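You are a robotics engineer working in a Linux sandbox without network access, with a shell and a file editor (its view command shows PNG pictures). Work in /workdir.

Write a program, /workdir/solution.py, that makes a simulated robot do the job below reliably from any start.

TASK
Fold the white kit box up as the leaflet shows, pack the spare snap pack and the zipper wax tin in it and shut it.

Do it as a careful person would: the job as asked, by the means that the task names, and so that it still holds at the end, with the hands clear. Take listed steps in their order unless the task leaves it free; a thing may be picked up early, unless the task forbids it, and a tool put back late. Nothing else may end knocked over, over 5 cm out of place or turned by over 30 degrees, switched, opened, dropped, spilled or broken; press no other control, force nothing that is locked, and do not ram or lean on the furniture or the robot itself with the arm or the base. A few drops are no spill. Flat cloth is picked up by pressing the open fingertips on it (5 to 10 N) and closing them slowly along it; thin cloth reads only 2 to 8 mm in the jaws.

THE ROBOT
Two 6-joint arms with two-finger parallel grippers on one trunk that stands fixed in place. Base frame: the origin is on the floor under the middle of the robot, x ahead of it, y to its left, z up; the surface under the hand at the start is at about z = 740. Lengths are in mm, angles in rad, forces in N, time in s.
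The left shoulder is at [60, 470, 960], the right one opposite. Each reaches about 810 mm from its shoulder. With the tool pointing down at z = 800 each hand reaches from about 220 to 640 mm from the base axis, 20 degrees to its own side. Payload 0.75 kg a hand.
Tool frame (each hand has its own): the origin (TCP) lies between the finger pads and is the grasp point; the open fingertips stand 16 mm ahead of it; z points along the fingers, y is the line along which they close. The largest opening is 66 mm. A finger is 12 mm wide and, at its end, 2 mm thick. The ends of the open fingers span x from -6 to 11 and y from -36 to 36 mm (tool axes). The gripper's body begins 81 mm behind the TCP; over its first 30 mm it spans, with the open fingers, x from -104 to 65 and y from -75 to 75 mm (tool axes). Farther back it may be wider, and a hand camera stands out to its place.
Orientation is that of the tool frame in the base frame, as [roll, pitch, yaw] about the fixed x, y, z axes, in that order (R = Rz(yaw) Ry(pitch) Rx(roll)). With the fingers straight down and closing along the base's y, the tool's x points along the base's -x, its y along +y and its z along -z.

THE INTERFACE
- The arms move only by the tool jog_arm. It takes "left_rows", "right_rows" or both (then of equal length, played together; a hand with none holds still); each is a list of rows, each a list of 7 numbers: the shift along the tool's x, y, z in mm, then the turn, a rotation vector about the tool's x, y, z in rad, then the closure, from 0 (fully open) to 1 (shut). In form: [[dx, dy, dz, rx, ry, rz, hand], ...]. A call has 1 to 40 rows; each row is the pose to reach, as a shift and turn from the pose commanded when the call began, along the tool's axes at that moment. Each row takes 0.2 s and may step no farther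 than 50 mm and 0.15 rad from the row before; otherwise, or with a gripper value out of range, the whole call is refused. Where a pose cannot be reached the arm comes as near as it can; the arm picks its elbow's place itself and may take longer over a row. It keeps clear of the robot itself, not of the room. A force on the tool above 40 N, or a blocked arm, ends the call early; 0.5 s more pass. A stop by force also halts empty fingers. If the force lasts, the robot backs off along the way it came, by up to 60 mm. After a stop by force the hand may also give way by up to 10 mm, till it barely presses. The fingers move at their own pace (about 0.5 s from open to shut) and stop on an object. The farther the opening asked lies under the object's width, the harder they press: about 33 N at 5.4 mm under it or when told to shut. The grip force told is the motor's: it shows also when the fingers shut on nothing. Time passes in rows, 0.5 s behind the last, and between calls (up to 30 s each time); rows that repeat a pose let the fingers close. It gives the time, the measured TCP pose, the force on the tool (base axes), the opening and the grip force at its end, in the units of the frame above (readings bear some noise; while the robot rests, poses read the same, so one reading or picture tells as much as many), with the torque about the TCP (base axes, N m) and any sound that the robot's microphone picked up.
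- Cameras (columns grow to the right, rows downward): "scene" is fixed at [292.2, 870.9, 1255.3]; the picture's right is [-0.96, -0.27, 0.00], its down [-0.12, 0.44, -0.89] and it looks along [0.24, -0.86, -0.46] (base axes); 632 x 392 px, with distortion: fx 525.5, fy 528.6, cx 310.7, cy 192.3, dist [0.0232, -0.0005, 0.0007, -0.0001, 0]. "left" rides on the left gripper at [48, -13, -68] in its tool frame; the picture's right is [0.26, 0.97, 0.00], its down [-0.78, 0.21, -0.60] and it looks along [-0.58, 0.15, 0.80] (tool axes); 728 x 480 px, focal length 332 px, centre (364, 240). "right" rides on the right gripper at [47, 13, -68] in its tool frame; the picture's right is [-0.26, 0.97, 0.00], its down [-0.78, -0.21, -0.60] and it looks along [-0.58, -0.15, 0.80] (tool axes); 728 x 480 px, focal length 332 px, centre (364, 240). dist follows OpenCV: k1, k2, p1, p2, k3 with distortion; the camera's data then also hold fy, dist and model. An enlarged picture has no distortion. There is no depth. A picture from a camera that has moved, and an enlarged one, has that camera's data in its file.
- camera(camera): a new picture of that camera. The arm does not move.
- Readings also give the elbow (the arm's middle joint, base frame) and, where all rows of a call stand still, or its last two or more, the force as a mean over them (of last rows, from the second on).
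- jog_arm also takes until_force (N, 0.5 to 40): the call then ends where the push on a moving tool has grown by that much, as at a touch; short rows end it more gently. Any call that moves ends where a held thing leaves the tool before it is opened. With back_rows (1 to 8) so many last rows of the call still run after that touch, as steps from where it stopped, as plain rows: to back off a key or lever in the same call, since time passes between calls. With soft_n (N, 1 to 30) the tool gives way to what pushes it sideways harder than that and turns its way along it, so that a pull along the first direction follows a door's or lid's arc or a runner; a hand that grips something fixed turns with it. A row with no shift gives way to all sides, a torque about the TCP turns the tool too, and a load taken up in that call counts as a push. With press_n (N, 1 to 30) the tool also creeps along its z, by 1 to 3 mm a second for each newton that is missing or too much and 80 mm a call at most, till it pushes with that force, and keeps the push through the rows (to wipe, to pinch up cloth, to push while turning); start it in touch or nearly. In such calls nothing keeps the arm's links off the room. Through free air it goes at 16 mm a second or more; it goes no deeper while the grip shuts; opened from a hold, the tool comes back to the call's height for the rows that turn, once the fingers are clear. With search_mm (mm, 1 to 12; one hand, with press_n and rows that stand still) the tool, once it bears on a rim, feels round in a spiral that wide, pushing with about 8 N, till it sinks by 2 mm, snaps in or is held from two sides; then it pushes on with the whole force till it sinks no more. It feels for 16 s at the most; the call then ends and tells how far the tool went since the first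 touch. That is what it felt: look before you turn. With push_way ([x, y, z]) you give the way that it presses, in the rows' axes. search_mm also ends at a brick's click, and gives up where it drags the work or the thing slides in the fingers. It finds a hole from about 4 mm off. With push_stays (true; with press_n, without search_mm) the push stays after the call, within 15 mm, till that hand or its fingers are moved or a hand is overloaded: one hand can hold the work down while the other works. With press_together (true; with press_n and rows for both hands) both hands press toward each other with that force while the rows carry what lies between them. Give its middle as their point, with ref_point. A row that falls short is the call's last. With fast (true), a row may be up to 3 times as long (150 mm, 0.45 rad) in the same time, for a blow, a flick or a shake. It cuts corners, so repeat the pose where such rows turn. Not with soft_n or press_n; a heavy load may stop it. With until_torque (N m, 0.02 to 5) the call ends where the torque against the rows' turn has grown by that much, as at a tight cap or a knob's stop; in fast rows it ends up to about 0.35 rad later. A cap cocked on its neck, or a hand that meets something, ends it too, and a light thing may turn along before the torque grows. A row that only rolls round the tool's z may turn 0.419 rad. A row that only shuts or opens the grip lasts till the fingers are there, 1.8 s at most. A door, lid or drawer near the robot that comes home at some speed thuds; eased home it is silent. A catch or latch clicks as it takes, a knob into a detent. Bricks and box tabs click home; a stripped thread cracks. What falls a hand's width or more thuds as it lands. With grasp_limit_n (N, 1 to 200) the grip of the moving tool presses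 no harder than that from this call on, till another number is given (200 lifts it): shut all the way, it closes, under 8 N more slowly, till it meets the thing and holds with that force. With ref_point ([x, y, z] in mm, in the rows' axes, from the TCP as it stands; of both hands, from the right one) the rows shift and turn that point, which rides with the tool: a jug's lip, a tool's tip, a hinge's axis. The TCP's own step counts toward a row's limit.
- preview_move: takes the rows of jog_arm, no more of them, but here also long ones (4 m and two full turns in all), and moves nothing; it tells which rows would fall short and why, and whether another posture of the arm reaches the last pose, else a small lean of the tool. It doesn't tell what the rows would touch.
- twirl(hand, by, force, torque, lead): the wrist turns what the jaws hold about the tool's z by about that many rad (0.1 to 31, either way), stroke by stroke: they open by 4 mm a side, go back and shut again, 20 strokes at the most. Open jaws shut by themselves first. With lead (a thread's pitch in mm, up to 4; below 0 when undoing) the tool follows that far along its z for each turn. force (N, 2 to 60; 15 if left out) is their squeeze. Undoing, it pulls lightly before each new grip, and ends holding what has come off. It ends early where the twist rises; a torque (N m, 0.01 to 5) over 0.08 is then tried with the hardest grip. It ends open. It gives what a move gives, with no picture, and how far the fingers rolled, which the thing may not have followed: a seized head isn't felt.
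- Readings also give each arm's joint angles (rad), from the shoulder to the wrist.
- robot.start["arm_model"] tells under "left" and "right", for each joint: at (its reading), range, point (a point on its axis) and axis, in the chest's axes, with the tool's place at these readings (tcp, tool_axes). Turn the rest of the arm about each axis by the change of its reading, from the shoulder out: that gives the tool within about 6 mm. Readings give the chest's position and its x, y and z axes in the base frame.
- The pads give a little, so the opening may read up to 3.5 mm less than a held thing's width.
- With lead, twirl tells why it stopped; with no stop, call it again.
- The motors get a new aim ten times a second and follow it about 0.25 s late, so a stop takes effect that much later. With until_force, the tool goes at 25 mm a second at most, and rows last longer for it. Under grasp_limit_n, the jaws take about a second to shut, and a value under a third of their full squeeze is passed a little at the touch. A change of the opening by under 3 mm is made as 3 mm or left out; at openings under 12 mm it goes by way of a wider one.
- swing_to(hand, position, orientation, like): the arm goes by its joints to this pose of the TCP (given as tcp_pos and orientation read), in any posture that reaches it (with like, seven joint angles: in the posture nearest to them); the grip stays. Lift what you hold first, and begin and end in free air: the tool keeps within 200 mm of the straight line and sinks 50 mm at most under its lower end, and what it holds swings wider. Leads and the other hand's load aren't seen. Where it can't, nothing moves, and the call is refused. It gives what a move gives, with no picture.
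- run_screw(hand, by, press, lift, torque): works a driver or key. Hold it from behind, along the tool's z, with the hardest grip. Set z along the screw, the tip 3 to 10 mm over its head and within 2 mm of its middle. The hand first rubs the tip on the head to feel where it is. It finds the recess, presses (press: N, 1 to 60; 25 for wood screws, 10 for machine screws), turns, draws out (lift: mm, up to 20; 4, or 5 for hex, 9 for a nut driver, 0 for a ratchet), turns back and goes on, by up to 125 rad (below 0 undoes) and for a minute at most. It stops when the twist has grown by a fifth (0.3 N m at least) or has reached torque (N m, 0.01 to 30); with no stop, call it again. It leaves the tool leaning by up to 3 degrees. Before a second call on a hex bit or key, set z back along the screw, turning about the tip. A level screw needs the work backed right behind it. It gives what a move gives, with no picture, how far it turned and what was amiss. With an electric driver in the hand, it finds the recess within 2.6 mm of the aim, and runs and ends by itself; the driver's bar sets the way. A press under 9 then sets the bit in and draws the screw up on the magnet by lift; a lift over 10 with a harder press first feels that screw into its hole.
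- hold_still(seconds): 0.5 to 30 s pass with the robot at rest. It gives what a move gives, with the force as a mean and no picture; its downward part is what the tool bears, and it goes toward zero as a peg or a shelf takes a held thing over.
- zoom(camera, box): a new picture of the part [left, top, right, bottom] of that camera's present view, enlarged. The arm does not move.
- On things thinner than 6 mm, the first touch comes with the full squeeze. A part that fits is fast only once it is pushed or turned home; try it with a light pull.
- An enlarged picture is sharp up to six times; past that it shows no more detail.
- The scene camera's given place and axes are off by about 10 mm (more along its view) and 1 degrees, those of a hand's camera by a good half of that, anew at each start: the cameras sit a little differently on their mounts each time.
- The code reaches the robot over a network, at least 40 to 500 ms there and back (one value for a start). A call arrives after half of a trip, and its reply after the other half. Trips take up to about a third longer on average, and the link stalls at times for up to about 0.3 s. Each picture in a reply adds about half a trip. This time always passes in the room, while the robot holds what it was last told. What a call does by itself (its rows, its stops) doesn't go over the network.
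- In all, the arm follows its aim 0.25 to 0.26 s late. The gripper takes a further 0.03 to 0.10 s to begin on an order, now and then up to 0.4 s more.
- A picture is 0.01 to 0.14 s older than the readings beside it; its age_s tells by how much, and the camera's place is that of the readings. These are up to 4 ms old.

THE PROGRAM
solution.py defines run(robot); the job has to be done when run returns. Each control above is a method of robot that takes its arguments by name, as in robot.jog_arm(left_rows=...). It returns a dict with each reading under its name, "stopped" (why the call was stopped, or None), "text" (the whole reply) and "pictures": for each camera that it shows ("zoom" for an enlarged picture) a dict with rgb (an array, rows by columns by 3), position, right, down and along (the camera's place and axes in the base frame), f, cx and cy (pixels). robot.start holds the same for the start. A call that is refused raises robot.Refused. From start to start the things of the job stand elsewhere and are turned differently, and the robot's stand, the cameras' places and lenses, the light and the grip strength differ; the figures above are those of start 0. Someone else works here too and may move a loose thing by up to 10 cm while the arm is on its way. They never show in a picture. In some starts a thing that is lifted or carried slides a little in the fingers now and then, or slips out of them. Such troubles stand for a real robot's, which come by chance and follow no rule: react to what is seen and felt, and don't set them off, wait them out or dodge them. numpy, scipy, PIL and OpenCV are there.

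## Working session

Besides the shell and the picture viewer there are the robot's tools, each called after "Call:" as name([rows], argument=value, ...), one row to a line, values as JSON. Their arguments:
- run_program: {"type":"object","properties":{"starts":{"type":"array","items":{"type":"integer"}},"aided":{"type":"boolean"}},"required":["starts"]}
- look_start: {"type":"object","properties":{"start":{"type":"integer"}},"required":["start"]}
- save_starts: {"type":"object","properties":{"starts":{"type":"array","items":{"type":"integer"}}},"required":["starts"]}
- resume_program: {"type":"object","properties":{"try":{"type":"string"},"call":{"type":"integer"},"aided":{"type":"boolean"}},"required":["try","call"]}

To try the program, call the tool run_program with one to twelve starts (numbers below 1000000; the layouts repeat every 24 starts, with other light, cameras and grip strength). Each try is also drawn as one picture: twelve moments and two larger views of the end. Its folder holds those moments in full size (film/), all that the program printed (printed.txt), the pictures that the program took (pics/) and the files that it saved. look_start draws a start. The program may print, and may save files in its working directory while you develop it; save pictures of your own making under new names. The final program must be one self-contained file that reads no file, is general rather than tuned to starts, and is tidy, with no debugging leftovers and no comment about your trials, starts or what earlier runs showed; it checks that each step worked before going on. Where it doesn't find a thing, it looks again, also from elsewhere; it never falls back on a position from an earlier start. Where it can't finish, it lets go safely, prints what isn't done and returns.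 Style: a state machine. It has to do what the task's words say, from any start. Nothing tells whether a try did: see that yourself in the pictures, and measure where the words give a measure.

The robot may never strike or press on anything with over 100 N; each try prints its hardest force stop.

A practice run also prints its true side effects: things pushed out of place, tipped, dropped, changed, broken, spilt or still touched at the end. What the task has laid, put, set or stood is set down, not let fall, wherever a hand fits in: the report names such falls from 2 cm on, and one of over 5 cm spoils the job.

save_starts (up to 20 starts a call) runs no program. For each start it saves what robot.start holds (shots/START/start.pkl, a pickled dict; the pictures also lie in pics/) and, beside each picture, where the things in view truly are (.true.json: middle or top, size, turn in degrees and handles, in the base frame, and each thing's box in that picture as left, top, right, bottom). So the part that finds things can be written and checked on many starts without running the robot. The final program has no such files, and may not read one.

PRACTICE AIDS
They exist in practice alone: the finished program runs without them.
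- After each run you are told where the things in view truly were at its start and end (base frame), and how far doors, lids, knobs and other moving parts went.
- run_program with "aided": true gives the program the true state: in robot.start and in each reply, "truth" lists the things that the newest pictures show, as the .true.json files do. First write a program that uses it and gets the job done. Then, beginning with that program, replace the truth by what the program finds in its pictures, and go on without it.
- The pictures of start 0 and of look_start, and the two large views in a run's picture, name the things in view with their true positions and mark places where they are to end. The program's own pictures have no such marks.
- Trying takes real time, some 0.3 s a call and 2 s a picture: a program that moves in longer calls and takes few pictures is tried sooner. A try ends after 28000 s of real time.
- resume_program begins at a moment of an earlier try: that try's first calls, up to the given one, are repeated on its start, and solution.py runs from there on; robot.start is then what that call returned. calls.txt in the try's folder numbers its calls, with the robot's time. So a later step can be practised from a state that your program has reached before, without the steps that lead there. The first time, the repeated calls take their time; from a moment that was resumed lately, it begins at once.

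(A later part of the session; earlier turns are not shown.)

```bash
cd /workdir; cat src/base.py src/motion.py src/card.py
```

```text
import copy
import math
import numpy as np
import cv2
from scipy.spatial.transform import Rotation

X, Y, Z = np.eye(3)
RAD = math.pi / 180


class Stuck(Exception):
    """A step cannot be done, or did not work."""


class GiveUp(Exception):
    """A step has failed too often."""


def unit(v):
    v = np.asarray(v, float)
    return v / np.linalg.norm(v)


def rot(vector):
    return cv2.Rodrigues(np.asarray(vector, float))[0]


def rotvec(matrix):
    axis = np.array([matrix[2, 1] - matrix[1, 2], matrix[0, 2] - matrix[2, 0], matrix[1, 0] - matrix[0, 1]]) / 2
    sine, cosine = np.linalg.norm(axis), (np.trace(matrix) - 1) / 2
    if cosine < -0.99:
        return Rotation.from_matrix(matrix).as_rotvec()
    return axis * (math.atan2(sine, cosine) / sine) if sine > 1e-12 else axis


def pose(R=None, p=(0, 0, 0)):
    T = np.eye(4)
    if R is not None:
        T[:3, :3] = R
    T[:3, 3] = p
    return T


def inv(T):
    return pose(T[:3, :3].T, -T[:3, :3].T @ T[:3, 3])


def apply(T, points):
    return np.asarray(points, float) @ T[:3, :3].T + T[:3, 3]


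def turn_about(point, vector):
    R = rot(vector)
    return pose(R, np.asarray(point, float) - R @ np.asarray(point, float))


def blend(A, B, t):
    return pose(A[:3, :3] @ rot(t * rotvec(A[:3, :3].T @ B[:3, :3])), (1 - t) * A[:3, 3] + t * B[:3, 3])


def axes(z, x=None, y=None):
    z = unit(z)
    if x is not None:
        x = unit(np.asarray(x, float) - z * (z @ x))
        return np.column_stack([x, np.cross(z, x), z])
    y = unit(np.asarray(y, float) - z * (z @ y))
    return np.column_stack([np.cross(y, z), y, z])


def wrap(a):
    return (a + math.pi) % (2 * math.pi) - math.pi
from base import *
# ---8<---
# ---------------------------------------------------------------- arms

HANDS = ("left", "right")
OTHER = {"left": "right", "right": "left"}
SHOULDER = {"left": np.array([60.0, 470, 960]), "right": np.array([60.0, -470, 960])}
UPPER_ARM, FOREARM, WRIST, ELBOW_OFFSET = 305.9, 300.0, 199.8, 0.1965
JOINT_LOW = np.array([-3.05, -1.7, 0.035, -3.05, -1.833, -3.05])
JOINT_HIGH = np.array([3.05, 1.222, 3.107, 3.05, 2.199, 3.05])
STIFFNESS = np.array([43, 265, 227, 10, 37, 10]) * 1000.0
TIP = 16.0
OPEN = 66.0


def joints(hand, T):
    """Joint angles that put the tool at T (elbow up), stretched out where T is too far."""
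    R = T[:3, :3]
    w = T[:3, 3] - WRIST * R[:, 2] - SHOULDER[hand]
    azimuth, radius = math.atan2(w[1], w[0]), math.hypot(w[0], w[1])
    d = min(max(math.hypot(radius, w[2]), 50), UPPER_ARM + FOREARM - 1e-6)
    bend = math.acos((d * d - UPPER_ARM ** 2 - FOREARM ** 2) / (2 * UPPER_ARM * FOREARM))
    lean = math.atan2(radius, w[2]) - math.atan2(FOREARM * math.sin(bend), UPPER_ARM + FOREARM * math.cos(bend))
    M = (rot(Z * azimuth) @ rot(Y * (lean + bend))).T @ R
    return np.array([azimuth, lean - ELBOW_OFFSET, bend + ELBOW_OFFSET, math.atan2(M[1, 2], M[0, 2]),
                     math.acos(min(max(M[2, 2], -1), 1)), math.atan2(M[2, 1], -M[2, 0])])


def chain(hand, q):
    """The axis of each joint, a point on it, and the tool's pose."""
    links = (0 * Z, rot(Y * ELBOW_OFFSET) @ Z * UPPER_ARM, FOREARM * Z, 0 * Z, 0 * Z, WRIST * Z)
    R, p, directions, points = np.eye(3), SHOULDER[hand], [], []
    for angle, axis, link in zip(q, (Z, Y, Y, Z, Y, Z), links):
        directions.append(R @ axis)
        points.append(p)
        R = R @ rot(axis * angle)
        p = p + R @ link
    return np.array(directions), np.array(points), pose(R, p)


def forward(hand, q):
    return chain(hand, q)[2]


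def tip_of(T):
    return apply(T, TIP * Z)


def trailing(hand, T):
    """How far each joint trails its command by friction, when turning forward and when turning back."""
    radius = np.linalg.norm((T[:3, 3] - SHOULDER[hand])[:2])
    return (np.array([-3.5, 2, -2.5, -5, -4.5, -5]) / 1000,
            np.array([3.2, 6.7 + 0.072 * radius, 15.3, 5, 5, 5]) / 1000)


class Step:
    """A pose for the tool, with the opening of its fingers and the force that their tips are to push with."""

    def __init__(self, T, gap=None, push=(0, 0, 0)):
        self.T, self.gap, self.push = T, gap, np.array(push, float)

    def toward(self, other, t):
        return Step(blend(self.T, other.T, t), (1 - t) * self.gap + t * other.gap, (1 - t) * self.push + t * other.push)

    def shifted(self, shift):
        return Step(pose(p=shift) @ self.T, self.gap)


class Arm:
    """Keeps track of one arm's command and leads it by the offsets, friction and softness of its joints."""

    def __init__(self, hand, reading):
        self.hand = hand
        self.offset = np.zeros(6)
        self.read(reading)
        self.aim = Step(self.told, self.gap)
        self.push = np.zeros(3)

    def read(self, reading):
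        R = Rotation.from_euler("xyz", reading[self.hand + "_orientation"]).as_matrix()
        self.told = pose(R, reading[self.hand + "_tcp_pos"])
        self.q = joints(self.hand, self.told)
        self.gap = reading[self.hand + "_finger_gap"]
        self.force = np.array(reading[self.hand + "_ft_force"], float)

    @property
    def now(self):
        return forward(self.hand, self.q + self.offset)

    @property
    def tip(self):
        return tip_of(self.now)

    @property
    def step(self):
        return Step(self.now, self.aim.gap, self.push)

    def spare(self, T):
        """How far (rad) the arm is at T from its nearest limit or dead point; negative if T is out of reach."""
        q = joints(self.hand, T)
        told = q - self.offset
        return min((told - JOINT_LOW).min() - 0.08, (JOINT_HIGH - told).min() - 0.08, min(q[4], told[4]) - 0.2,
                   min(q[2], told[2]) - ELBOW_OFFSET - 0.2)

    def loaded(self, step):
        """The joint readings that the motors have to aim at for a step, friction aside."""
        q = joints(self.hand, step.T)
        if step.push.any():
            directions, points, _ = chain(self.hand, q)
            q = q + np.cross(directions, tip_of(step.T) - points) @ step.push / STIFFNESS
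        return q - self.offset

    def lead(self, steps):
        """Commands that make the tool pass through the steps."""
        last = self.loaded(self.step)
        lag = wrap(last - joints(self.hand, self.aim.T))
        self.way = np.zeros(6)
        commands = []
        for step in steps:
            q = self.loaded(step)
            change = wrap(q - last)
            moved = np.abs(change) > 0.0015
            self.way[moved] = np.sign(change[moved])
            last = np.where(moved, q, last)
            ahead, back = trailing(self.hand, step.T)
            lag = np.where(self.way > 0, ahead, np.where(self.way < 0, back, lag))
            commands.append(Step(forward(self.hand, q - lag), step.gap))
        self.push = steps[-1].push
        return commands

    def relearn(self):
        """After a move through free air, the reading tells where the command must lie."""
        ahead, back = trailing(self.hand, self.told)
        lag = np.clip(wrap(self.q - joints(self.hand, self.aim.T)), ahead, back)
        lag = np.where(self.way > 0, ahead, np.where(self.way < 0, back, lag))
        self.aim = Step(forward(self.hand, self.q - lag), self.aim.gap)


def between(paths, mm, rad):
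    """Fills in equally long lists of steps so that no hand goes farther than mm or rad at a time."""
    filled = {hand: [] for hand in paths}
    for i in range(1, len(next(iter(paths.values())))):
        count = 1
        for path in paths.values():
            a, b = path[i - 1], path[i]
            D = inv(a.T) @ b.T
            count = max(count, math.ceil(np.linalg.norm(D[:3, 3]) / mm), math.ceil(np.linalg.norm(b.push - a.push) / 4),
                        math.ceil(np.linalg.norm(rotvec(D[:3, :3])) / rad))
        for hand, path in paths.items():
            filled[hand] += [path[i - 1].toward(path[i], (k + 1) / count) for k in range(count)]
    return filled


class Arms:
    def __init__(self, robot):
        self.robot = robot
        self.arm = {hand: Arm(hand, robot.start) for hand in HANDS}
        self.clicks = 0
        self.take(robot.start)

    def __getitem__(self, hand):
        return self.arm[hand]

    def take(self, reply):
        self.reply = reply
        self.clicks += sum(line.count("click") for line in reply.get("text", "").splitlines() if line.startswith("heard"))
        for hand, arm in self.arm.items():
            if hand + "_tcp_pos" in reply:
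                arm.read(reply)
        return reply

    def send(self, commands, **options):
        """Plays commands; returns False if the robot stopped early."""
        commands = between({hand: [self[hand].aim] + path for hand, path in commands.items()}, 48, 0.145)
        for first in range(0, len(next(iter(commands.values()))), 40):
            rows = {}
            for hand, path in commands.items():
                rows[hand + "_rows"] = []
                for step in path[first:first + 40]:
                    D = inv(self[hand].aim.T) @ step.T
                    row = [*D[:3, 3], *rotvec(D[:3, :3]), np.clip(1 - step.gap / OPEN, 0, 1)]
                    rows[hand + "_rows"].append([float(value) for value in row])
                self[hand].aim = step
            self.take(self.robot.jog_arm(**rows, **options))
            if self.reply["stopped"]:
                for hand in commands:
                    self[hand].aim, self[hand].push = Step(self[hand].told, self[hand].aim.gap), np.zeros(3)
                return False
        return True

    def move(self, speed, free=False, **paths):
        """Moves the tools through their lists of steps, at speed in mm/s; free says that they end touching nothing."""
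        paths = {hand: [self[hand].step] + path for hand, path in paths.items()}
        wanted = between(paths, speed * 0.2, min(0.12, 0.02 + speed * 0.001))
        done = self.send({hand: self[hand].lead(path) for hand, path in wanted.items()})
        if done and free:
            for hand in paths:
                self[hand].relearn()
        return done

    def place(self, speed, within=1.5, **paths):
        """A move through free air that is corrected until the fingertips are read at their goal."""
        done = self.move(speed, True, **paths)
        for _ in range(2):
            paths = {hand: path[-1:] for hand, path in paths.items()
                     if np.linalg.norm(self[hand].tip - tip_of(path[-1].T)) > within}
            if not done or not paths:
                break
            done = self.move(speed, True, **paths)
        return done

    def grip(self, hand, gap, **options):
        return self.send({hand: [Step(self[hand].aim.T, gap)]}, **options)

    def wait(self, seconds):
        self.take(self.robot.hold_still(seconds=seconds))
from base import *
# ---8<---
# ---------------------------------------------------------------- the box

TABLE = 740.0
HALF_CARD = 1.4
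SLOTS = [[(a, -62.3), (a, -57.6), (b, -57.6), (b, -62.3)] for a, b in ((29.5, 65.7), (-65.7, -29.5))]


def mirrored(half):
    """Closes an outline given for u >= 0, from the front to the back."""
    return list(half) + [(-u, v) for u, v in reversed(half)]


def blank_panels():
    """The flat blank as name: (parent, point on the crease, axis of the fold, outline).

    u runs across the blank, v from the front wall toward the lid, both from the middle of the floor.
    """
    panels = {
        "floor": (None, None, None, mirrored([(86.5, -66.65), (86.5, 66.65)])),
        "front": ("floor", (0, -66.65), (-1, 0), mirrored([(87.8, -121.65), (87.8, -66.65)])),
        "top": ("front", (0, -121.65), (-1, 0), mirrored([(83.6, -128.35), (83.6, -121.65)])),
        "inner": ("top", (0, -128.35), (-1, 0), mirrored([(80.3, -180.3), (83.6, -128.35)])),
        "back": ("floor", (0, 66.65), (1, 0), mirrored([(85.1, 66.65), (85.1, 121.65)])),
        "lid": ("back", (0, 121.65), (1, 0), mirrored([(82.6, 121.65), (82.6, 244.9)])),
        "flap": ("lid", (0, 244.9), (1, 0), mirrored([(77, 244.9), (65.7, 290.7)])),
    }
    ear = [(89.4, 63.2), (139.7, 63.2), (139.7, 102), (129.8, 122), (89.4, 122)]
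    wing = [(82 + 47.3 * k / 5, 126.5 + 52.5 * (k / 5) ** 2) for k in range(6)] + [(129.2, 219.2), (82, 237.4)]
    for s in (-1, 1):
        def side(points, w=1):
            return [(s * u, w * v) for u, v in points][::s * w]
        panels["side", s] = ("floor", (s * 86.5, 0), (0, -s),
                             side([(86.5, -63.2), (141.5, -63.2), (141.5, 63.2), (86.5, 63.2)]))
        for w in (-1, 1):
            panels["ear", s, w] = (("side", s), (s * 114, w * 63.2), (w, 0), side(ear, w))
        panels["wing", s] = ("lid", (s * 82, 0), (0, -s), side(wing))
        panels["tab", s] = ("inner", None, None, side([(31.8, -183.1), (63.2, -183.1), (65, -180.3), (30, -180.3)]))
    return panels


PANELS = blank_panels()
CREASES = [name for name, panel in PANELS.items() if panel[1]]


def lift(points, w=0.0):
    points = np.asarray(points, float)
    return np.concatenate([points, np.full(points.shape[:-1] + (1,), w)], -1)


def sides_of(outline):
    """The corners of a convex outline, the length and direction of its sides and their outward normals."""
    corners = np.array(outline, float)
    along = np.roll(corners, -1, 0) - corners
    length = np.linalg.norm(along, axis=1)
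    along /= length[:, None]
    return corners, length, along, np.column_stack([along[:, 1], -along[:, 0]])


SIDES = {name: sides_of(panel[3]) for name, panel in PANELS.items()}


def within(name, points, margin=0.0):
    corners, _, _, normal = SIDES[name]
    return (points[..., :2] @ normal.T - (corners * normal).sum(1)).max(-1) < margin


def carried_by(crease):
    return [crease] + [n for name, panel in PANELS.items() if panel[0] == crease for n in carried_by(name)]


class Box:
    """Where the box lies (its floor's middle, on the table) and how far each crease is folded, in degrees."""

    def __init__(self, T, angles=None):
        self.T = T
        self.angles = dict.fromkeys(CREASES, 0.0) | (angles or {})

    @staticmethod
    def at(x, y, yaw, angles=None):
        return Box(pose(rot(Z * yaw * RAD), [x, y, TABLE]), angles)

    @property
    def yaw(self):
        return math.atan2(self.T[1, 0], self.T[0, 0]) / RAD

    def bent(self, angles):
        return Box(self.T, self.angles | angles)

    def level(self):
        return Box.at(*self.T[:2, 3], self.yaw, self.angles)

    def point(self, u, v, height=0.0):
        return apply(self.T, [u, v, height])

    def frames(self):
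        """For each panel, the transform from the flat blank's coordinates to the room."""
        frames = {None: self.T @ pose(p=Z * HALF_CARD)}
        for name, (parent, point, axis, _) in PANELS.items():
            frames[name] = frames[parent]
            if point and self.angles[name]:
                frames[name] = frames[parent] @ turn_about(lift(point), lift(axis) * self.angles[name] * RAD)
        del frames[None]
        return frames

    def corners(self):
        return np.vstack([apply(T, lift(SIDES[name][0])) for name, T in self.frames().items()])

    def flat_spots(self):
        """Places for a fingertip on the panels that lie on the table, where it bears on little else."""
        spots = {"floor": [(55, -35), (60, 45)], "front": [(65, -95)], "inner": [(60, -150)], "back": [(62, 95)],
                 "lid": [(62, 145), (62, 222)], "flap": [(48, 266)]}
        spots = {name: [(s * u, v) for u, v in places for s in (-1, 1)] for name, places in spots.items()}
        for s in (-1, 1):
            spots |= {("side", s): [(s * 114, 0)], ("ear", s, -1): [(s * 112, -92)], ("ear", s, 1): [(s * 112, 92)],
                      ("wing", s): [(s * 104, 195)]}
        frames = self.frames()
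        return [spot for name, places in spots.items() for spot in places
                if frames[name][2, 2] > 0.998 and apply(frames[name], lift(spot))[2] < TABLE + 5]


def first_hit(frames, eye, points):
    """For rays from the eye through the points: the index of the first panel met, or -1, and how far beyond the point."""
    nearest, index = np.full(len(points), np.inf), np.full(len(points), -1)
    for k, (name, T) in enumerate(frames.items()):
        origin, way = apply(inv(T), eye), (points - eye) @ T[:3, :3]
        far = (math.copysign(HALF_CARD, origin[2]) - origin[2]) / np.where(way[:, 2] == 0, 1e-9, way[:, 2])
        hit = (far > 0) & (far < nearest) & within(name, origin + far[:, None] * way, 0.1)
        nearest[hit], index[hit] = far[hit], k
    return index, (nearest - 1) * np.linalg.norm(points - eye, axis=1)
```

```bash
cd /workdir; cat src/space.py; sed -n 150,276p src/sight.py; cat brief.py ed.py; ls runs | tail -12
```

```text
from calib import *
from scipy.spatial import ConvexHull
import functools, itertools
# ---8<---
# ---------------------------------------------------------------- the hands' shape and the room they need

STAND = (188.0, 842.0)


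def block(*spans):
    return np.array(list(itertools.product(*spans)), float)


def thinned(points, cell):
    return points[np.unique(np.round(points / cell), axis=0, return_index=True)[1]]


@functools.cache
def hand_shape(hand, gap):
    """A hand as convex parts, in its tool frame: points on their surface, and the planes of each."""
    finger = np.vstack([block(x, y, [TIP - depth]) for depth, x, y in (
        (0, (-3, 8), (0, 2)), (62, (-26, 30), (4.5, 26)), (72, (-26, 30), (5, 27.5)), (97, (-18, 22), (6, 27.5)))])
    eye = MOUNT[hand][1, 3]
    parts = [(finger + Y * gap / 2) * [1, s, 1] for s in (-1, 1)] + [
        block((-20, 22), (-75, 75), (-103, -75)), block((-35, 35), (-45, 45), (-104, -96)),
        block((40, 66), (eye - 13, eye + 13), (-90, -63)), block((-38, 25), (-28, 28), (-230, -104)),
        np.vstack([block((-108, -60), (-22, 22), (-135, -90)), block((-60, -20), (-12, 12), (-150, -125))])]
    points, planes = [], []
    for part in parts:
        hull = ConvexHull(part)
        planes.append(np.unique(hull.equations.round(4), axis=0).astype("f4"))
        for a, b, c in part[hull.simplices]:
            n = int(max(map(np.linalg.norm, (b - a, c - a, c - b))) / 8) + 1
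            points += [a + (b - a) * i / n + (c - a) * j / n for i in range(n + 1) for j in range(n + 1 - i)]
    return np.vstack(parts + [thinned(np.array(points), 10)]), planes


def hand_points(hand, step):
    return apply(step.T, hand_shape(hand, 6 * round(step.gap / 6))[0])


def clearance(hand, step, points):
    """About how far the points are from the hand, up to 40 mm."""
    T = inv(step.T).astype("f4")
    x, y, z = points = T[:3, :3] @ points.T.astype("f4") + T[:3, 3:]
    points = points[:, (np.abs(x + 20) < 130) & (np.abs(y) < 115) & (np.abs(z + 105) < 165)]
    parts = hand_shape(hand, 6 * round(step.gap / 6))[1]
    return float(min((planes[:, :3] @ points + planes[:, 3:]).max(0).min(initial=40) for planes in parts))


def arm_line(hand, step):
    """Points on the middle line of the forearm and the wrist."""
    _, points, T = chain(hand, joints(hand, step.T))
    return np.vstack([np.linspace(points[2], points[4], 10), np.linspace(points[4], apply(T, -110 * Z), 4)])


class Sweep:
    """The room that an arm passes through, and other points for the other arm to keep away from."""

    def __init__(self, hand, steps, *others):
        self.hand = OTHER[hand]
        steps = steps[:1] + between({hand: steps}, 20, 0.2)[hand]
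        self.points = np.vstack([thinned(np.vstack([hand_points(hand, step) for step in steps]), 9), *others])
        self.line = thinned(np.vstack([arm_line(hand, step) for step in steps]), 15)

    def leaves(self, step):
        """The room that is left to the other arm at a step."""
        apart = np.linalg.norm(arm_line(self.hand, step)[:, None] - self.line, axis=-1).min()
        return min(apart - 100, clearance(self.hand, step, self.points))


def panel_points(name):
    corners, lengths, along, _ = SIDES[name]
    rim = [corner + t * d for corner, length, t in zip(corners, lengths, along) for d in np.arange(0, length, 5)]
    face = grid(*(np.arange(low + 5, high, 10) for low, high in zip(corners.min(0), corners.max(0))), 0).reshape(-1, 3)
    return np.vstack([lift(rim), face[within(name, face)]])


PANEL_POINTS = {name: panel_points(name) for name in PANELS}


def card_points(box, without=()):
    return np.vstack([apply(T, PANEL_POINTS[name]) for name, T in box.frames().items() if name not in without])


def standing(box, without=()):
    """Points on the parts of the box that rise from the table."""
    points = card_points(box, without)
    return points[points[:, 2] > TABLE + 8]


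def pointing(heading, pitch, roll):
    """The tool's axes when it points along the heading, pitch degrees downward; at roll 0 its camera is underneath."""
    return rot(Z * heading * RAD) @ rot(Y * (90 + pitch) * RAD) @ rot(Z * roll * RAD)


def holding(R, local, point):
    """The pose with axes R that brings a point of the tool to a point in the room."""
    return pose(R, np.asarray(point, float) - R @ np.asarray(local, float))


def fingertip(R, point):
    """The shut fingers, resting with their lowest corner at the point's height."""
    low = (block((-3, 8), (-2, 2), [0]) @ R.T)
    return Step(holding(R, TIP * Z + R.T @ low[low[:, 2] < low[:, 2].min() + 0.6].mean(0), point), 0.0)


def blade(R, point, behind, gap=OPEN):
    """The open hand with the tip of one finger at the point: the one that lies toward behind."""
    return Step(holding(R, [2.5, math.copysign(gap / 2 + 1, R[:, 1] @ behind), TIP], point), gap)


def heading_of(vector):
    return math.atan2(vector[1], vector[0]) / RAD
    """Fits the box to the edges in some views.

    doubt is the covariance of its pose, loose that of creases in degrees, and shake that of a camera's aim in rad.
    """

    def __init__(self, views, box, doubt, loose=None, mm=25, shake=1e-5):
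        loose, views = loose or {}, [copy.copy(view) for view in views]
        aims = 6 + len(loose)
        prior = np.diag(np.r_[np.zeros(6), [(d * RAD) ** -2 for d in loose.values()], [shake ** -2] * 3 * len(views)])
        prior[:6, :6] = np.linalg.inv(doubt)
        moved = [[k for k, name in enumerate(PANELS) if name in carried_by(crease)] for crease in loose]
        gone = np.zeros(len(prior))
        for mm in [mm * 0.72 ** k for k in range(12) if mm * 0.72 ** k > 2] + [2, 2]:
            rows, offsets, matched = [], [], []
            for k, view in enumerate(views):
                frames, owner, points, found, off, worth = edges_in(view, box, mm)
                J = np.zeros((len(points), len(prior)))
                J[:, :6] = np.hstack([worth, np.cross(points - box.T[:3, 3], worth)])
                for column, (crease, panels) in enumerate(zip(loose, moved), 6):
                    T, (_, point, axis, _) = frames[crease], PANELS[crease]
                    swing = np.cross(T[:3, :2] @ axis, points - apply(T, lift(point)))
                    J[:, column] = (worth * swing).sum(1) * np.isin(owner, panels)
                J[:, aims + 3 * k:aims + 3 * k + 3] = np.cross(worth, points - view.eye[:3, 3])
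                rows.append(J[found])
                offsets.append(off[found])
                matched.append(found & (np.abs(off) < 1.5))
            step, self.information = robust_step(np.vstack(rows), np.concatenate(offsets), 3, prior, gone)
            gone += step
            box = Box(nudged(box.T, step), box.angles | {c: box.angles[c] + d / RAD for c, d in zip(loose, step[6:])})
            for view, turn in zip(views, step[aims:].reshape(-1, 3)):
                view.eye = nudged(view.eye, np.r_[np.zeros(3), turn])
        self.views, self.box = views, box
        self.count, self.expected = np.concatenate(matched).sum(), sum(map(len, matched))
        self.share = self.count / (self.expected + 1)


def agreement(views, box):
    """The edge points that are seen where the box should have them, less a share of those that are not."""
    score = 0.0
    for view in views:
        _, _, _, found, off, _ = edges_in(view, box, 3)
        score += (1.6 * found * np.exp(-0.5 * (off / 1.5) ** 2) - 0.6).sum()
    return score


def fit_fingers(views, gap):
    """Where a hand's fingers show up in its camera: the tool's pose as seen, and the information on it."""
    view = copy.copy(views[0])
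    view.eye = MOUNT[view.camera]
    shade = -np.percentile([v.smooth.mean(-1) / v.white for v in views], 80, axis=0)
    points, along, outward = [], [], []
    for s in (-1, 1):
        corners = (FINGER_OUTLINE + Y * gap / 2) * [1, s, 1]
        for a, b in zip(corners, corners[1:]):
            for d in np.arange(1, np.linalg.norm(b - a) - 0.9, 1.2):
                points.append(a + unit(b - a) * d)
                along.append(unit(b - a))
                outward.append(unit(points[-1] - (corners[0] + corners[-1] + 2 * corners[2] + corners[3]) / 5))
    points, along, outward = map(np.array, (points, along, outward))
    T, gone, prior = np.eye(4), np.zeros(6), np.linalg.inv(spread(view.eye[:3, 3], 7, 0.007))
    for reach in (70, 55, 40, 28, 18, 12, 8, 5, 3, 3):
        seen, found, off, worth = find_edges(view, shade, apply(T, points), along, outward, reach)
        J = np.hstack([worth, np.cross(apply(T, points) - T[:3, 3], worth)])
        step, information = robust_step(J[found], off[found], reach, prior, gone)
        T, gone = nudged(T, step), gone + step
    return T, information, (found & (np.abs(off) < 2)).mean()


def search_box(view, box, reach, turn):
    """Likely places of the box, up to reach mm and turn degrees from its given one, by its shape as seen on the table."""
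    cell, half = 5.0, 80
    xs, ys = (middle + np.arange(-reach - half * cell, reach + half * cell + 1, cell) for middle in box.T[:2, 3])
    colours, seen = view.colours(grid(xs, ys, TABLE))
    seen &= colours.max(-1) > 0.2 * view.white
    pale = np.log(colours[..., 2] + 10) * 2 - np.log(colours[..., 0] + 10)
    wood = seen & (colours[..., 0] > 1.25 * colours[..., 2])
    pale = np.where(seen, (pale - np.median(pale[wood if wood.any() else seen])).clip(0, 0.9), 0.4).astype("f4")
    eye, found = view.eye[:3, 3], []
    for yaw in box.yaw + np.arange(-turn, turn, 6):
        card = np.zeros((2 * half + 1,) * 2, "u1")
        for name, T in Box.at(*box.T[:2, 3], yaw, box.angles).frames().items():
            corners = apply(T, lift(SIDES[name][0]))
            shadow = eye + (corners - eye) * ((TABLE - eye[2]) / (corners[:, 2:] - eye[2])) - box.T[:3, 3]
            cv2.fillConvexPoly(card, np.round(shadow[:, 1::-1] / cell + half).astype("i4"), 1)
        rim = cv2.dilate(card, np.ones((9, 9))) - card
        border = card - cv2.erode(card, np.ones((9, 9)))
        shape = 0.5 * card / card.sum() + 0.5 * border / border.sum() - rim / rim.sum()
        score = cv2.matchTemplate(pale, shape.astype("f4"), cv2.TM_CCORR)
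        i, j = np.unravel_index(score.argmax(), score.shape)
        found.append((score.max(), xs[i + half], ys[j + half], yaw))
    peaks = [b for a, b, c in zip(found[-1:] + found, found, found[1:] + found) if b[0] >= max(a[0], c[0])]
    return [Box.at(*place, box.angles) for _, *place in sorted(peaks, reverse=True)]


# The angles that each kind of crease can come to rest at.
RANGES = {"side": (0, 110), "ear": (-45, 120), "front": (0, 92), "top": (0, 100), "inner": (0, 105), "wing": (0, 125),
          "flap": (0, 115), "back": (0, 92), "lid": (0, 100)}
ON_TABLE = np.diag([20, 20, 0.3, 0.002, 0.002, 0.1]) ** 2


def kind(name):
    return name if isinstance(name, str) else name[0]


def track(views, guesses, creases):
    """Fits the box near the best of the guesses. The given creases may be at any angle, the others have hardly changed."""
    def fit(box, mm):
        loose = {crease: 1.5 for crease, angle in box.angles.items() if angle and crease not in ("top", "inner")}
        found = Fit(views, box, ON_TABLE, loose | dict.fromkeys(creases, 6), mm, 0.003)
        return agreement(found.views, found.box), found
    score, best = max((fit(box, 20) for box in guesses), key=lambda option: option[0])
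    for crease in creases * min(2, len(creases)):
        angles = np.arange(*RANGES[kind(crease)], 3.0)
        others = [best.box.bent({crease: angle}) for angle in angles if abs(angle - best.box.angles[crease]) > 8]
        rough, other = max(((agreement(best.views, box), box) for box in others), key=lambda option: option[0])
        if rough > score - 15:
            more, found = fit(other, 6)
            if more > score + 20:
                score, best = more, found
    return best


def find_again(views, box):
    """The best fit of a box that is not where it was thought to be."""
    guesses = [guess for view in views for guess in search_box(view, box, 250, 85)[:3]]
    fits = [Fit(views, guess, ON_TABLE * 4, mm=30, shake=0.003) for guess in guesses]
    return max(fits, key=lambda fit: fit.count * fit.share)
import sys,re,os
for d in sys.argv[1:]:
    f=d+'/log.txt' if os.path.exists(d+'/log.txt') else d+'/printed.txt'
    out=[];prev={}
    for l in open(f):
        l=l.rstrip()
        if l.startswith('#--'):
            m=re.match(r'#-- (.*) (\d+) call (\d+)',l);w=re.sub(r"folding |[(),' ]|packing the |the ",'',m[1])[:10];out.append(f"| {w}"+(f'#{m[2]}' if m[2]!='1' else '')+f'@{m[3]}')
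        elif l.startswith(('#carry','#slide','#fetch','#search')): out.append(l.split()[0][1:].upper())
        elif l.startswith('In state'): out.append('<'+l[9:]+'>')
        elif l.startswith('look'):
            A=dict(re.findall(r'([a-z+-]+)=(-?\d+)',l.split('est:')[0]));A.pop('t');ch=[f'{k}={v}' for k,v in A.items() if abs(int(v)-int(prev.get(k,0)))>3];prev|=A
            out+=ch
            if 'est:' in l:
                E=dict(re.findall(r'([a-z+-]+)=(-?\d+)',l.split('est:')[1]));out+=[f'(est {k}={v})' for k,v in E.items() if abs(int(v)-int(prev.get(k,v)))>4]
            m=re.search(r'fit ([\d.]+)',l)
            if m and float(m[1])<.6: out.append('fit'+m[1])
        elif l.startswith('  !'): out.append('!'+l.split("['")[-1].split('["')[-1][:38].replace('heard: ',''))
        elif l.startswith('  ~') and 'white' in l: out.append('~box')
        elif l.startswith(('END','Not done','Trace')): out.append(l[:200])
    print(d[5:],' '.join(out)[:int(os.environ.get('W',1500))])
def sub(f,*pairs):
    s=open('/workdir/src/'+f).read()
    for a,b in pairs:
        if isinstance(a,tuple):
            i=s.index(a[0]);j=s.index(a[1],i) if a[1] else len(s);s=s[:i]+b+s[j:]
        else:
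            assert s.count(a)==1,(f,a,s.count(a));s=s.replace(a,b)
    open('/workdir/src/'+f,'w').write(s)
060_start20
060_start6
060_start7
060_start9
061_start28
061_start32
061_start34
061_start35
061_start40
061_start42
061_start44
061_start45
```

```bash
cd /workdir; grep -n -A45 "state roll" runs/061_start40/log.txt | cut -c1-230 | head -90; echo ------; grep -n -A22 "state roll" runs/061_start35/log.txt | cut -c1-230 | head -40
```

```text
75:#== state roll call 303
76-#-- rolling the front wall 1 call 303
77-  holder left [-12.  40.] pitch 42
78-    confirm 310 0.73 [-0.5  2.3 -0. ]
79-    probe front=90 top=59 inner=121 tilt 0 true-est [3.1 1.6 0.5] gap 8.2 F [ -7.5 -16.4   5.1] err None
80-look #330 t=655 front=50 top=27 inner=67 s-=88 e--=85 e-+=91 s+=86 e+-=89 e++=92 est: front=96 top=85 inner=95 fit 0.70 moved [ 1.   4.  -0.3] tilt 0 true-est [ 3.2  0.7 -0.2]
81-    items [ 3. -1.] [ 3. -1.]
82-#== state lock call 330
83-#-- locking the tabs 1 call 330
84-  holder left [  3. -62.] pitch 90
85-    confirm 243 0.64 [-0.6  1.6  0. ]
86-  holder left [ 50. -62.] pitch 90
87-    confirm 180 0.78 [-5.  -4.6 -0.6]
88-  holder left [-44. -63.] pitch 90
89-    confirm 175 0.76 [-4.9 -4.3 -0.6]
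90-look #363 t=704 front=41 top=24 inner=63 back=-2 lid=1 s-=90 e--=87 e-+=91 s+=85 e+-=90 e++=92 est: front=40 top=9 inner=78 fit 0.82 moved [-4.8 -6.6 -0.5] tilt 1 true-est [2.9 0.2 0.4]
91-    items [ 3. -1.] [ 3. -1.]
92:#== state roll call 363
93-#-- rolling the front wall 2 call 363
94-  holder left [11. 40.] pitch 42
95-    confirm 243 0.77 [-0.9  0.2  0.1]
96-  ! 377 ['stopped in row 1 (right hand): the force on the tool passed its limit at 40 N (the readings are from after the stop); the commanded pose is now the measured one']
97-    probe front=51 top=27 inner=67 s-=90 e--=87 e-+=91 s+=86 e+-=94 e++=92 tilt 0 true-est [2.9 0.2 0.4] gap 0.0 F [-4.4 -8.6  1.1] err None
98-    probe front=51 top=27 inner=67 s-=90 e--=87 e-+=91 s+=86 e+-=94 e++=92 tilt 0 true-est [2.9 0.2 0.4] gap 0.0 F [-4.2 -9.3 -0.2] err None
99-    probe front=51 top=27 inner=67 s-=90 e--=87 e-+=91 s+=86 e+-=94 e++=92 tilt 0 true-est [2.9 0.2 0.4] gap 0.0 F [-4.7 -9.1  0.3] err None
100-look #394 t=760 front=50 top=27 inner=67 s-=90 e--=87 e-+=91 s+=86 e+-=94 e++=92 est: front=97 top=85 inner=95 fit 0.77 moved [0.2 0.4 0. ] tilt 0 true-est [ 2.8 -0.1  0.3]
101-    items [ 3. -1.] [ 3. -1.]
102-#== state lock call 394
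103-#-- locking the tabs 2 call 394
104-  holder left [  3. -62.] pitch 90
105-    confirm 234 0.71 [-1.   0.8  0. ]
106-  holder left [ 50. -62.] pitch 90
107-    confirm 245 0.7 [1.3 7.8 0.1]
108-  holder left [-44. -63.] pitch 90
109-    confirm 203 0.74 [ 3.1 24.9  1.6]
110-look #429 t=816 front=48 top=27 inner=67 back=-2 lid=1 s-=90 e--=87 e-+=91 s+=86 e+-=94 e++=91 est: front=93 top=49 inner=95 fit 0.63 moved [ 5.  29.1  0.2] tilt 1 true-est [2.7 1.7 0.1]
111-    items [ 3. -1.] [ 3. -1.]
112:#== state roll call 429
113-#-- rolling the front wall 3 call 429
114-#carry [316.3  20. ] -8
115-    confirm 216 0.73 [-0.7  3.1  0. ]
116-look #446 t=843 front=17 top=20 inner=65 back=-3 s-=90 e--=81 e-+=91 s+=85 e+-=89 e++=91 est: front=93 top=49 inner=95 e--=90 fit 0.15 moved [0. 0. 0.] tilt 2 true-est [12.5 63.3 -0.4]
117-look #451 t=843 front=17 top=20 inner=65 back=-3 s-=90 e--=81 e-+=91 s+=85 e+-=89 e++=91 est: front=93 top=49 inner=95 e--=90 fit 0.59 moved [-3.4  2.3 -1. ] tilt 2 true-est [ 1.7  1.  -0.3]
118-    items [ 3. -1.] [ 3. -1.]
119-  holder left [12. 40.] pitch 42
120-    confirm 264 0.63 [-1.6  0.4  0.1]
121-  ! 464 ['stopped in row 27 (right hand): the force on the tool passed its limit at 40 N (the readings are from after the stop); the commanded pose is now the measured on']
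122:In state roll: a finger was stopped.
123:#-- getting on in state roll 1 call 464
124-look #472 t=882 front=29 top=27 inner=67 s-=87 e--=82 e-+=94 s+=86 e+-=93 e++=92 est: front=31 top=9 inner=83 fit 0.84 moved [ 4.9 13.7 -0.8] tilt 0 true-est [2.8 1.3 0.5]
125-    items [ 3. -1.] [ 3. -1.]
126:#== state roll call 472
127-#-- rolling the front wall 4 call 472
128-  holder left [12. 40.] pitch 42
129-    confirm 252 0.79 [-0.7  1.8  0.1]
130:In state roll: the fingers shut on nothing.
131:#-- getting on in state roll 2 call 486
132-look #494 t=924 front=41 top=27 inner=67 s-=87 e--=83 e-+=90 s+=86 e+-=94 e++=88 est: front=41 top=10 inner=84 fit 0.79 moved [-3.7 12.4  2.7] tilt 0 true-est [ 2.5 -0.  -0.2]
133-    items [ 3. -1.] [ 3. -1.]
134:#== state roll call 494
135-#-- rolling the front wall 5 call 494
136-  holder left [12. 40.] pitch 42
137-    confirm 207 0.9 [-0.8  0.3  0. ]
138:In state roll: the fingers shut on nothing.
139:#-- getting on in state roll 3 call 507
140-look #515 t=965 front=49 top=27 inner=67 s-=87 e--=85 e-+=86 s+=86 e+-=94 e++=85 est: front=55 top=8 inner=81 fit 0.75 moved [-4.4  5.5  2.1] tilt 0 true-est [ 3.9  0.5 -0.3]
141-    items [ 3. -1.] [ 3. -1.]
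142:#== state roll call 515
143-#-- rolling the front wall 6 call 515
144-END rolling the front wall did not work
------
66:#== state roll call 278
67-#-- rolling the front wall 1 call 278
68-  holder left [-12.  40.] pitch 42
69-    confirm 495 0.85 [0.3 0.4 0. ]
70-    probe front=90 top=71 inner=109 tilt 0 true-est [-1.6 -0.9 -0.5] gap 8.4 F [ -7.9 -16.6   8.6] err None
71-look #303 t=614 front=90 top=70 inner=108 est: front=90 top=85 inner=95 fit 0.88 moved [ 0.   2.8 -0. ] tilt 0 true-est [-1.6 -2.7 -0.5]
72-    items [-3. -2.] [-5. -2.]
73-#== state lock call 303
74-#-- locking the tabs 1 call 303
75-  holder left [  2. -62.] pitch 90
76-    confirm 459 0.85 [-0.  -0.3  0. ]
77-  holder left [ 49. -62.] pitch 90
78-    confirm 459 0.84 [-0.  -0.4  0. ]
79-  holder left [-45. -62.] pitch 90
80-    confirm 444 0.18 [3.4 1.5 0.5]
81-In state lock: the box is no longer where it was.
82-#-- getting on in state lock 1 call 324
83-look #332 t=659 front=51 top=52 inner=63 s-=86 e--=88 e-+=93 s+=90 e+-=90 e++=93 est: front=90 top=85 inner=95 fit 0.79 moved [10.8 -0.1  0.5] tilt 0 true-est [-0.4 -0.6 -0. ]
84-    items [-2. -5.] [-4. -3.]
85-#== state lock call 332
86-#-- locking the tabs 2 call 332
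87-  holder left [  2. -62.] pitch 90
88-    confirm 452 0.74 [ 0.6  0.9 -0. ]
--
95:#== state roll call 364
96-#-- rolling the front wall 2 call 364
97-  holder left [-12.  40.] pitch 42
98-    confirm 474 0.76 [0.2 0.5 0. ]
99:In state roll: the fingers shut on nothing.
100:#-- getting on in state roll 1 call 377
101-look #385 t=755 front=51 top=53 inner=54 s-=86 e--=93 e-+=93 s+=90 e+-=94 e++=93 est: front=52 top=18 inner=90 fit 0.80 moved [-0.3  4.4  0.5] tilt 0 true-est [-0.9 -1.6 -0.5]
102-    items [-2. -5.] [-5. -3.]
103:#== state roll call 385
104-#-- rolling the front wall 3 call 385
105-  holder left [-12.  40.] pitch 42
106-    confirm 465 0.78 [0.4 0.2 0. ]
107-  ! 395 ['stopped in row 27 (right hand): the force on the tool passed its limit at 44 N (the readings are from after the stop); the commanded pose is now the measured on']
108:In state roll: a finger was stopped.
109:#-- getting on in state roll 2 call 395
110-look #403 t=792 front=52 top=53 inner=30 s-=86 e--=93 e-+=92 s+=90 e+-=94 e++=93 est: front=54 top=-1 inner=84 fit 0.84 moved [0.7 5.1 1. ] tilt 0 true-est [-1.5 -1.7 -0.5]
```

```bash
cd /workdir; for d in runs/05[89]_* runs/06[01]_*; do f=$d/log.txt; [ -f $f ] || f=$d/printed.txt; echo "$d: $(awk '/rolling the front wall 1/{p=1} /state wings|state lock|wall 2/{p=0} p' $f | grep -E 'probe|!|look' | sed -E 's/tilt [0-9]+ true-est//; s/err None//; s/look #[0-9]+ t=[0-9]+/LOOK/; s/est:.*//; s/ +/ /g; s/(s|e)[-+]+=[0-9]+ //g; s/front=/f/;s/top=/t/;s/inner=/i/' | cut -c1-90 | tr '\n' ';')"; done
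```

```text
runs/058_start0:  probe f90 t75 i93 [-1.3 4.8 0.4] gap 15.0 F [ -8.4 -14.1 7.3] ; ! 265 ['heard: click, click']; probe f90 t80 i101 [-1.3 4.8 0.4] gap 8.4 F [-10.6 -18.5 8.9] ;LOOK f90 t79 i100 fit 0.79 moved [0.4 1.7 0.1] [-1.7 3.1 0.3] items [-1. 4.] [-1. 4.];
runs/058_start1:  probe f90 t90 i72 [-3.8 -6.2 -0.8] gap 20.0 F [ -6.9 -13.4 6.9] ; probe f90 t78 i88 [-3.8 -6.2 -0.8] gap 17.0 F [ -6.7 -12.2 6.1] ; ! 332 ['heard: click, click']; probe f90 t80 i101 [-3.8 -6.2 -0.8] gap 8.9 F [ -8.7 -17.4 10.9] ;LOOK f90 t79 i100 fit 0.80 moved [0.2 1. 0.1] [-4. -6.3 -0.9] items [-11. -7.] [-10. -6.];
runs/058_start15:  probe f90 t76 i92 [-0.1 2.5 0.4] gap 15.9 F [ -5. -13.1 3.1] ; ! 280 ['heard: click, click']; probe f90 t80 i101 [0.9 3.5 0.4] gap 8.4 F [ -7.8 -19. 7.7] ;LOOK f90 t80 i99 fit 0.81 moved [1.1 3.5 0. ] [-0.2 -0. 0.4] items [ 3. -1.] [2. 2.];
runs/058_start2:  probe f90 t84 i80 [ 7.2 -0.8 -0.2] gap 19.8 F [ -6.2 -12.7 3.8] ; probe f90 t70 i104 [ 7.2 0.2 -0.2] gap 12.5 F [ -8.5 -19.5 9.4] ; ! 328 ['heard: click, click']; probe f90 t80 i101 [ 7.2 0.2 -0.2] gap 8.7 F [ -7.6 -19.3 6.2] ;LOOK f90 t79 i100 fit 0.84 moved [ 1.2 5.6 -0.2] [ 5.9 -2.4 -0. ] items [ 7. -1.] [ 7. -1.;
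runs/058_start3:  probe f90 t76 i92 [-2.7 0.7 -0.1] gap 15.9 F [ -8.9 -15.4 5.8] ; ! 267 ['heard: click, click']; probe f90 t80 i101 [-1.7 1.7 -0.1] gap 8.5 F [ -9.6 -19.6 8.3] ;LOOK f90 t80 i100 fit 0.85 moved [0.8 4.6 0. ] [-2.4 -0.9 -0.1] items [-7. -1.] [-5. 2.];
runs/058_start5:  probe f90 t75 i94 [-2.7 1.7 -0.8] gap 15.8 F [ -6.5 -14.9 5.8] ; ! 283 ['heard: click, click']; probe f90 t80 i100 [-1.7 1.7 -0.8] gap 8.5 F [ -9.8 -19.2 8.3] ;LOOK f90 t80 i99 fit 0.82 moved [0.4 2.5 0. ] [-2.1 -0.8 -0.8] items [-6. -1.] [-6. 0.];
runs/059_start5: 
runs/060_start11: 
runs/060_start16: 
runs/060_start17:  probe f90 t74 i96 [-2.8 1.8 1.2] gap 14.9 F [ -6.2 -13.4 5.6] ; ! 289 ['heard: click, click']; probe f90 t80 i101 [-2.8 2.8 1.2] gap 8.4 F [ -7.4 -16.9 5.8] ;LOOK f90 t79 i100 ;
runs/060_start19:  probe f90 t75 i94 [-0.9 -4.5 -0.1] gap 15.7 F [ -8.1 -14.7 6.1] ; ! 302 ['heard: click, click']; probe f90 t80 i101 [-0.9 -3.5 -0.1] gap 8.6 F [ -8.2 -17.2 8.4] ;LOOK f90 t80 i100 ;
runs/060_start20:  probe f90 t82 i83 [-0.7 0.8 -0.1] gap 16.8 F [ -6.4 -11. 3.4] ; probe f90 t70 i104 [-0.7 0.8 -0.1] gap 12.0 F [ -7.3 -12.5 6.2] ; ! 294 ['heard: click, click']; probe f90 t80 i100 [-0.7 1.8 -0.1] gap 8.6 F [ -7.8 -13.1 4.1] ;LOOK f90 t80 i99 ;
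runs/060_start6:  probe f90 t73 i98 [ 2.3 -1. -0.4] gap 15.0 F [ -6.6 -13.6 7. ] ; ! 285 ['heard: click, click']; probe f90 t80 i101 [ 2.3 0. -0.4] gap 8.6 F [ -8.4 -18. 9.2] ;LOOK f90 t80 i100 ;
runs/060_start7:  probe f90 t77 i104 [5.4 4. 0.6] gap 8.5 F [ -5.7 -17.7 10.9] ;LOOK f90 t78 i101 ;
runs/060_start9:  probe f90 t74 i96 [0.8 3.4 0.7] gap 14.8 F [ -7.4 -13. 3.4] ; probe f90 t80 i101 [0.8 4.4 0.7] gap 8.6 F [ -7.8 -17.8 7.4] ;LOOK f90 t79 i100 ;
runs/061_start28:  probe f90 t73 i96 [ 1. 2.2 -0.1] gap 15.5 F [ -7.1 -16.1 7.4] ; ! 319 ['heard: click, click']; probe f90 t80 i100 [ 1. 3.2 -0.1] gap 8.4 F [ -9.8 -18.9 9.3] ;LOOK f90 t80 i99 ;
runs/061_start32:  probe f90 t85 i79 [2.3 3.5 0.1] gap 19.9 F [ -7.8 -12.4 7.3] ; probe f90 t69 i106 [2.3 3.5 0.1] gap 12.2 F [-11.2 -19.2 11.5] ; ! 302 ['heard: click, click']; probe f90 t80 i101 [2.3 3.5 0.1] gap 8.6 F [ -9.7 -18.8 11. ] ;LOOK f90 t79 i100 ;
runs/061_start34:  probe f90 t71 i109 w-=1 [5.6 0.5 0.2] gap 10.2 F [ -7.3 -16.4 10. ] ; ! 280 ['heard: click, click']; probe f90 t81 i100 w-=1 [5.6 0.5 0.2] gap 8.4 F [ -5.9 -14.8 7.3] ;LOOK f90 t80 i99 w-=1 ;
runs/061_start35:  probe f90 t71 i109 [-1.6 -0.9 -0.5] gap 8.4 F [ -7.9 -16.6 8.6] ;LOOK f90 t70 i108 ;
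runs/061_start40:  probe f90 t59 i121 [3.1 1.6 0.5] gap 8.2 F [ -7.5 -16.4 5.1] ;LOOK f50 t27 i67 ;
runs/061_start42:  probe f90 t78 i89 [-1.8 2.4 0.9] gap 16.0 F [ -8.8 -12.9 5.4] ; ! 286 ['heard: click, click']; probe f90 t80 i100 [-0.8 2.4 0.9] gap 8.5 F [-13.3 -22.2 11.3] ;LOOK f90 t80 i100 ;
runs/061_start44:  probe f90 t92 i70 [-0.6 1. 0.6] gap 20.5 F [ -8.2 -14.5 6.3] ; probe f90 t75 i94 [-0.6 2. 0.6] gap 15.9 F [ -9.2 -15.1 7.9] ; ! 291 ['heard: click, click']; probe f90 t80 i100 [0.4 2. 0.6] gap 8.8 F [-11.3 -19.5 9.7] ;LOOK f90 t80 i99 ;
runs/061_start45:  probe f90 t78 i89 [3.3 0.6 0.2] gap 15.9 F [ -8.6 -15.1 5. ] ; ! 283 ['heard: click, click']; probe f90 t81 i100 [3.3 0.6 0.2] gap 8.4 F [-12. -20.3 6.1] ;LOOK f90 t80 i99 ;
```

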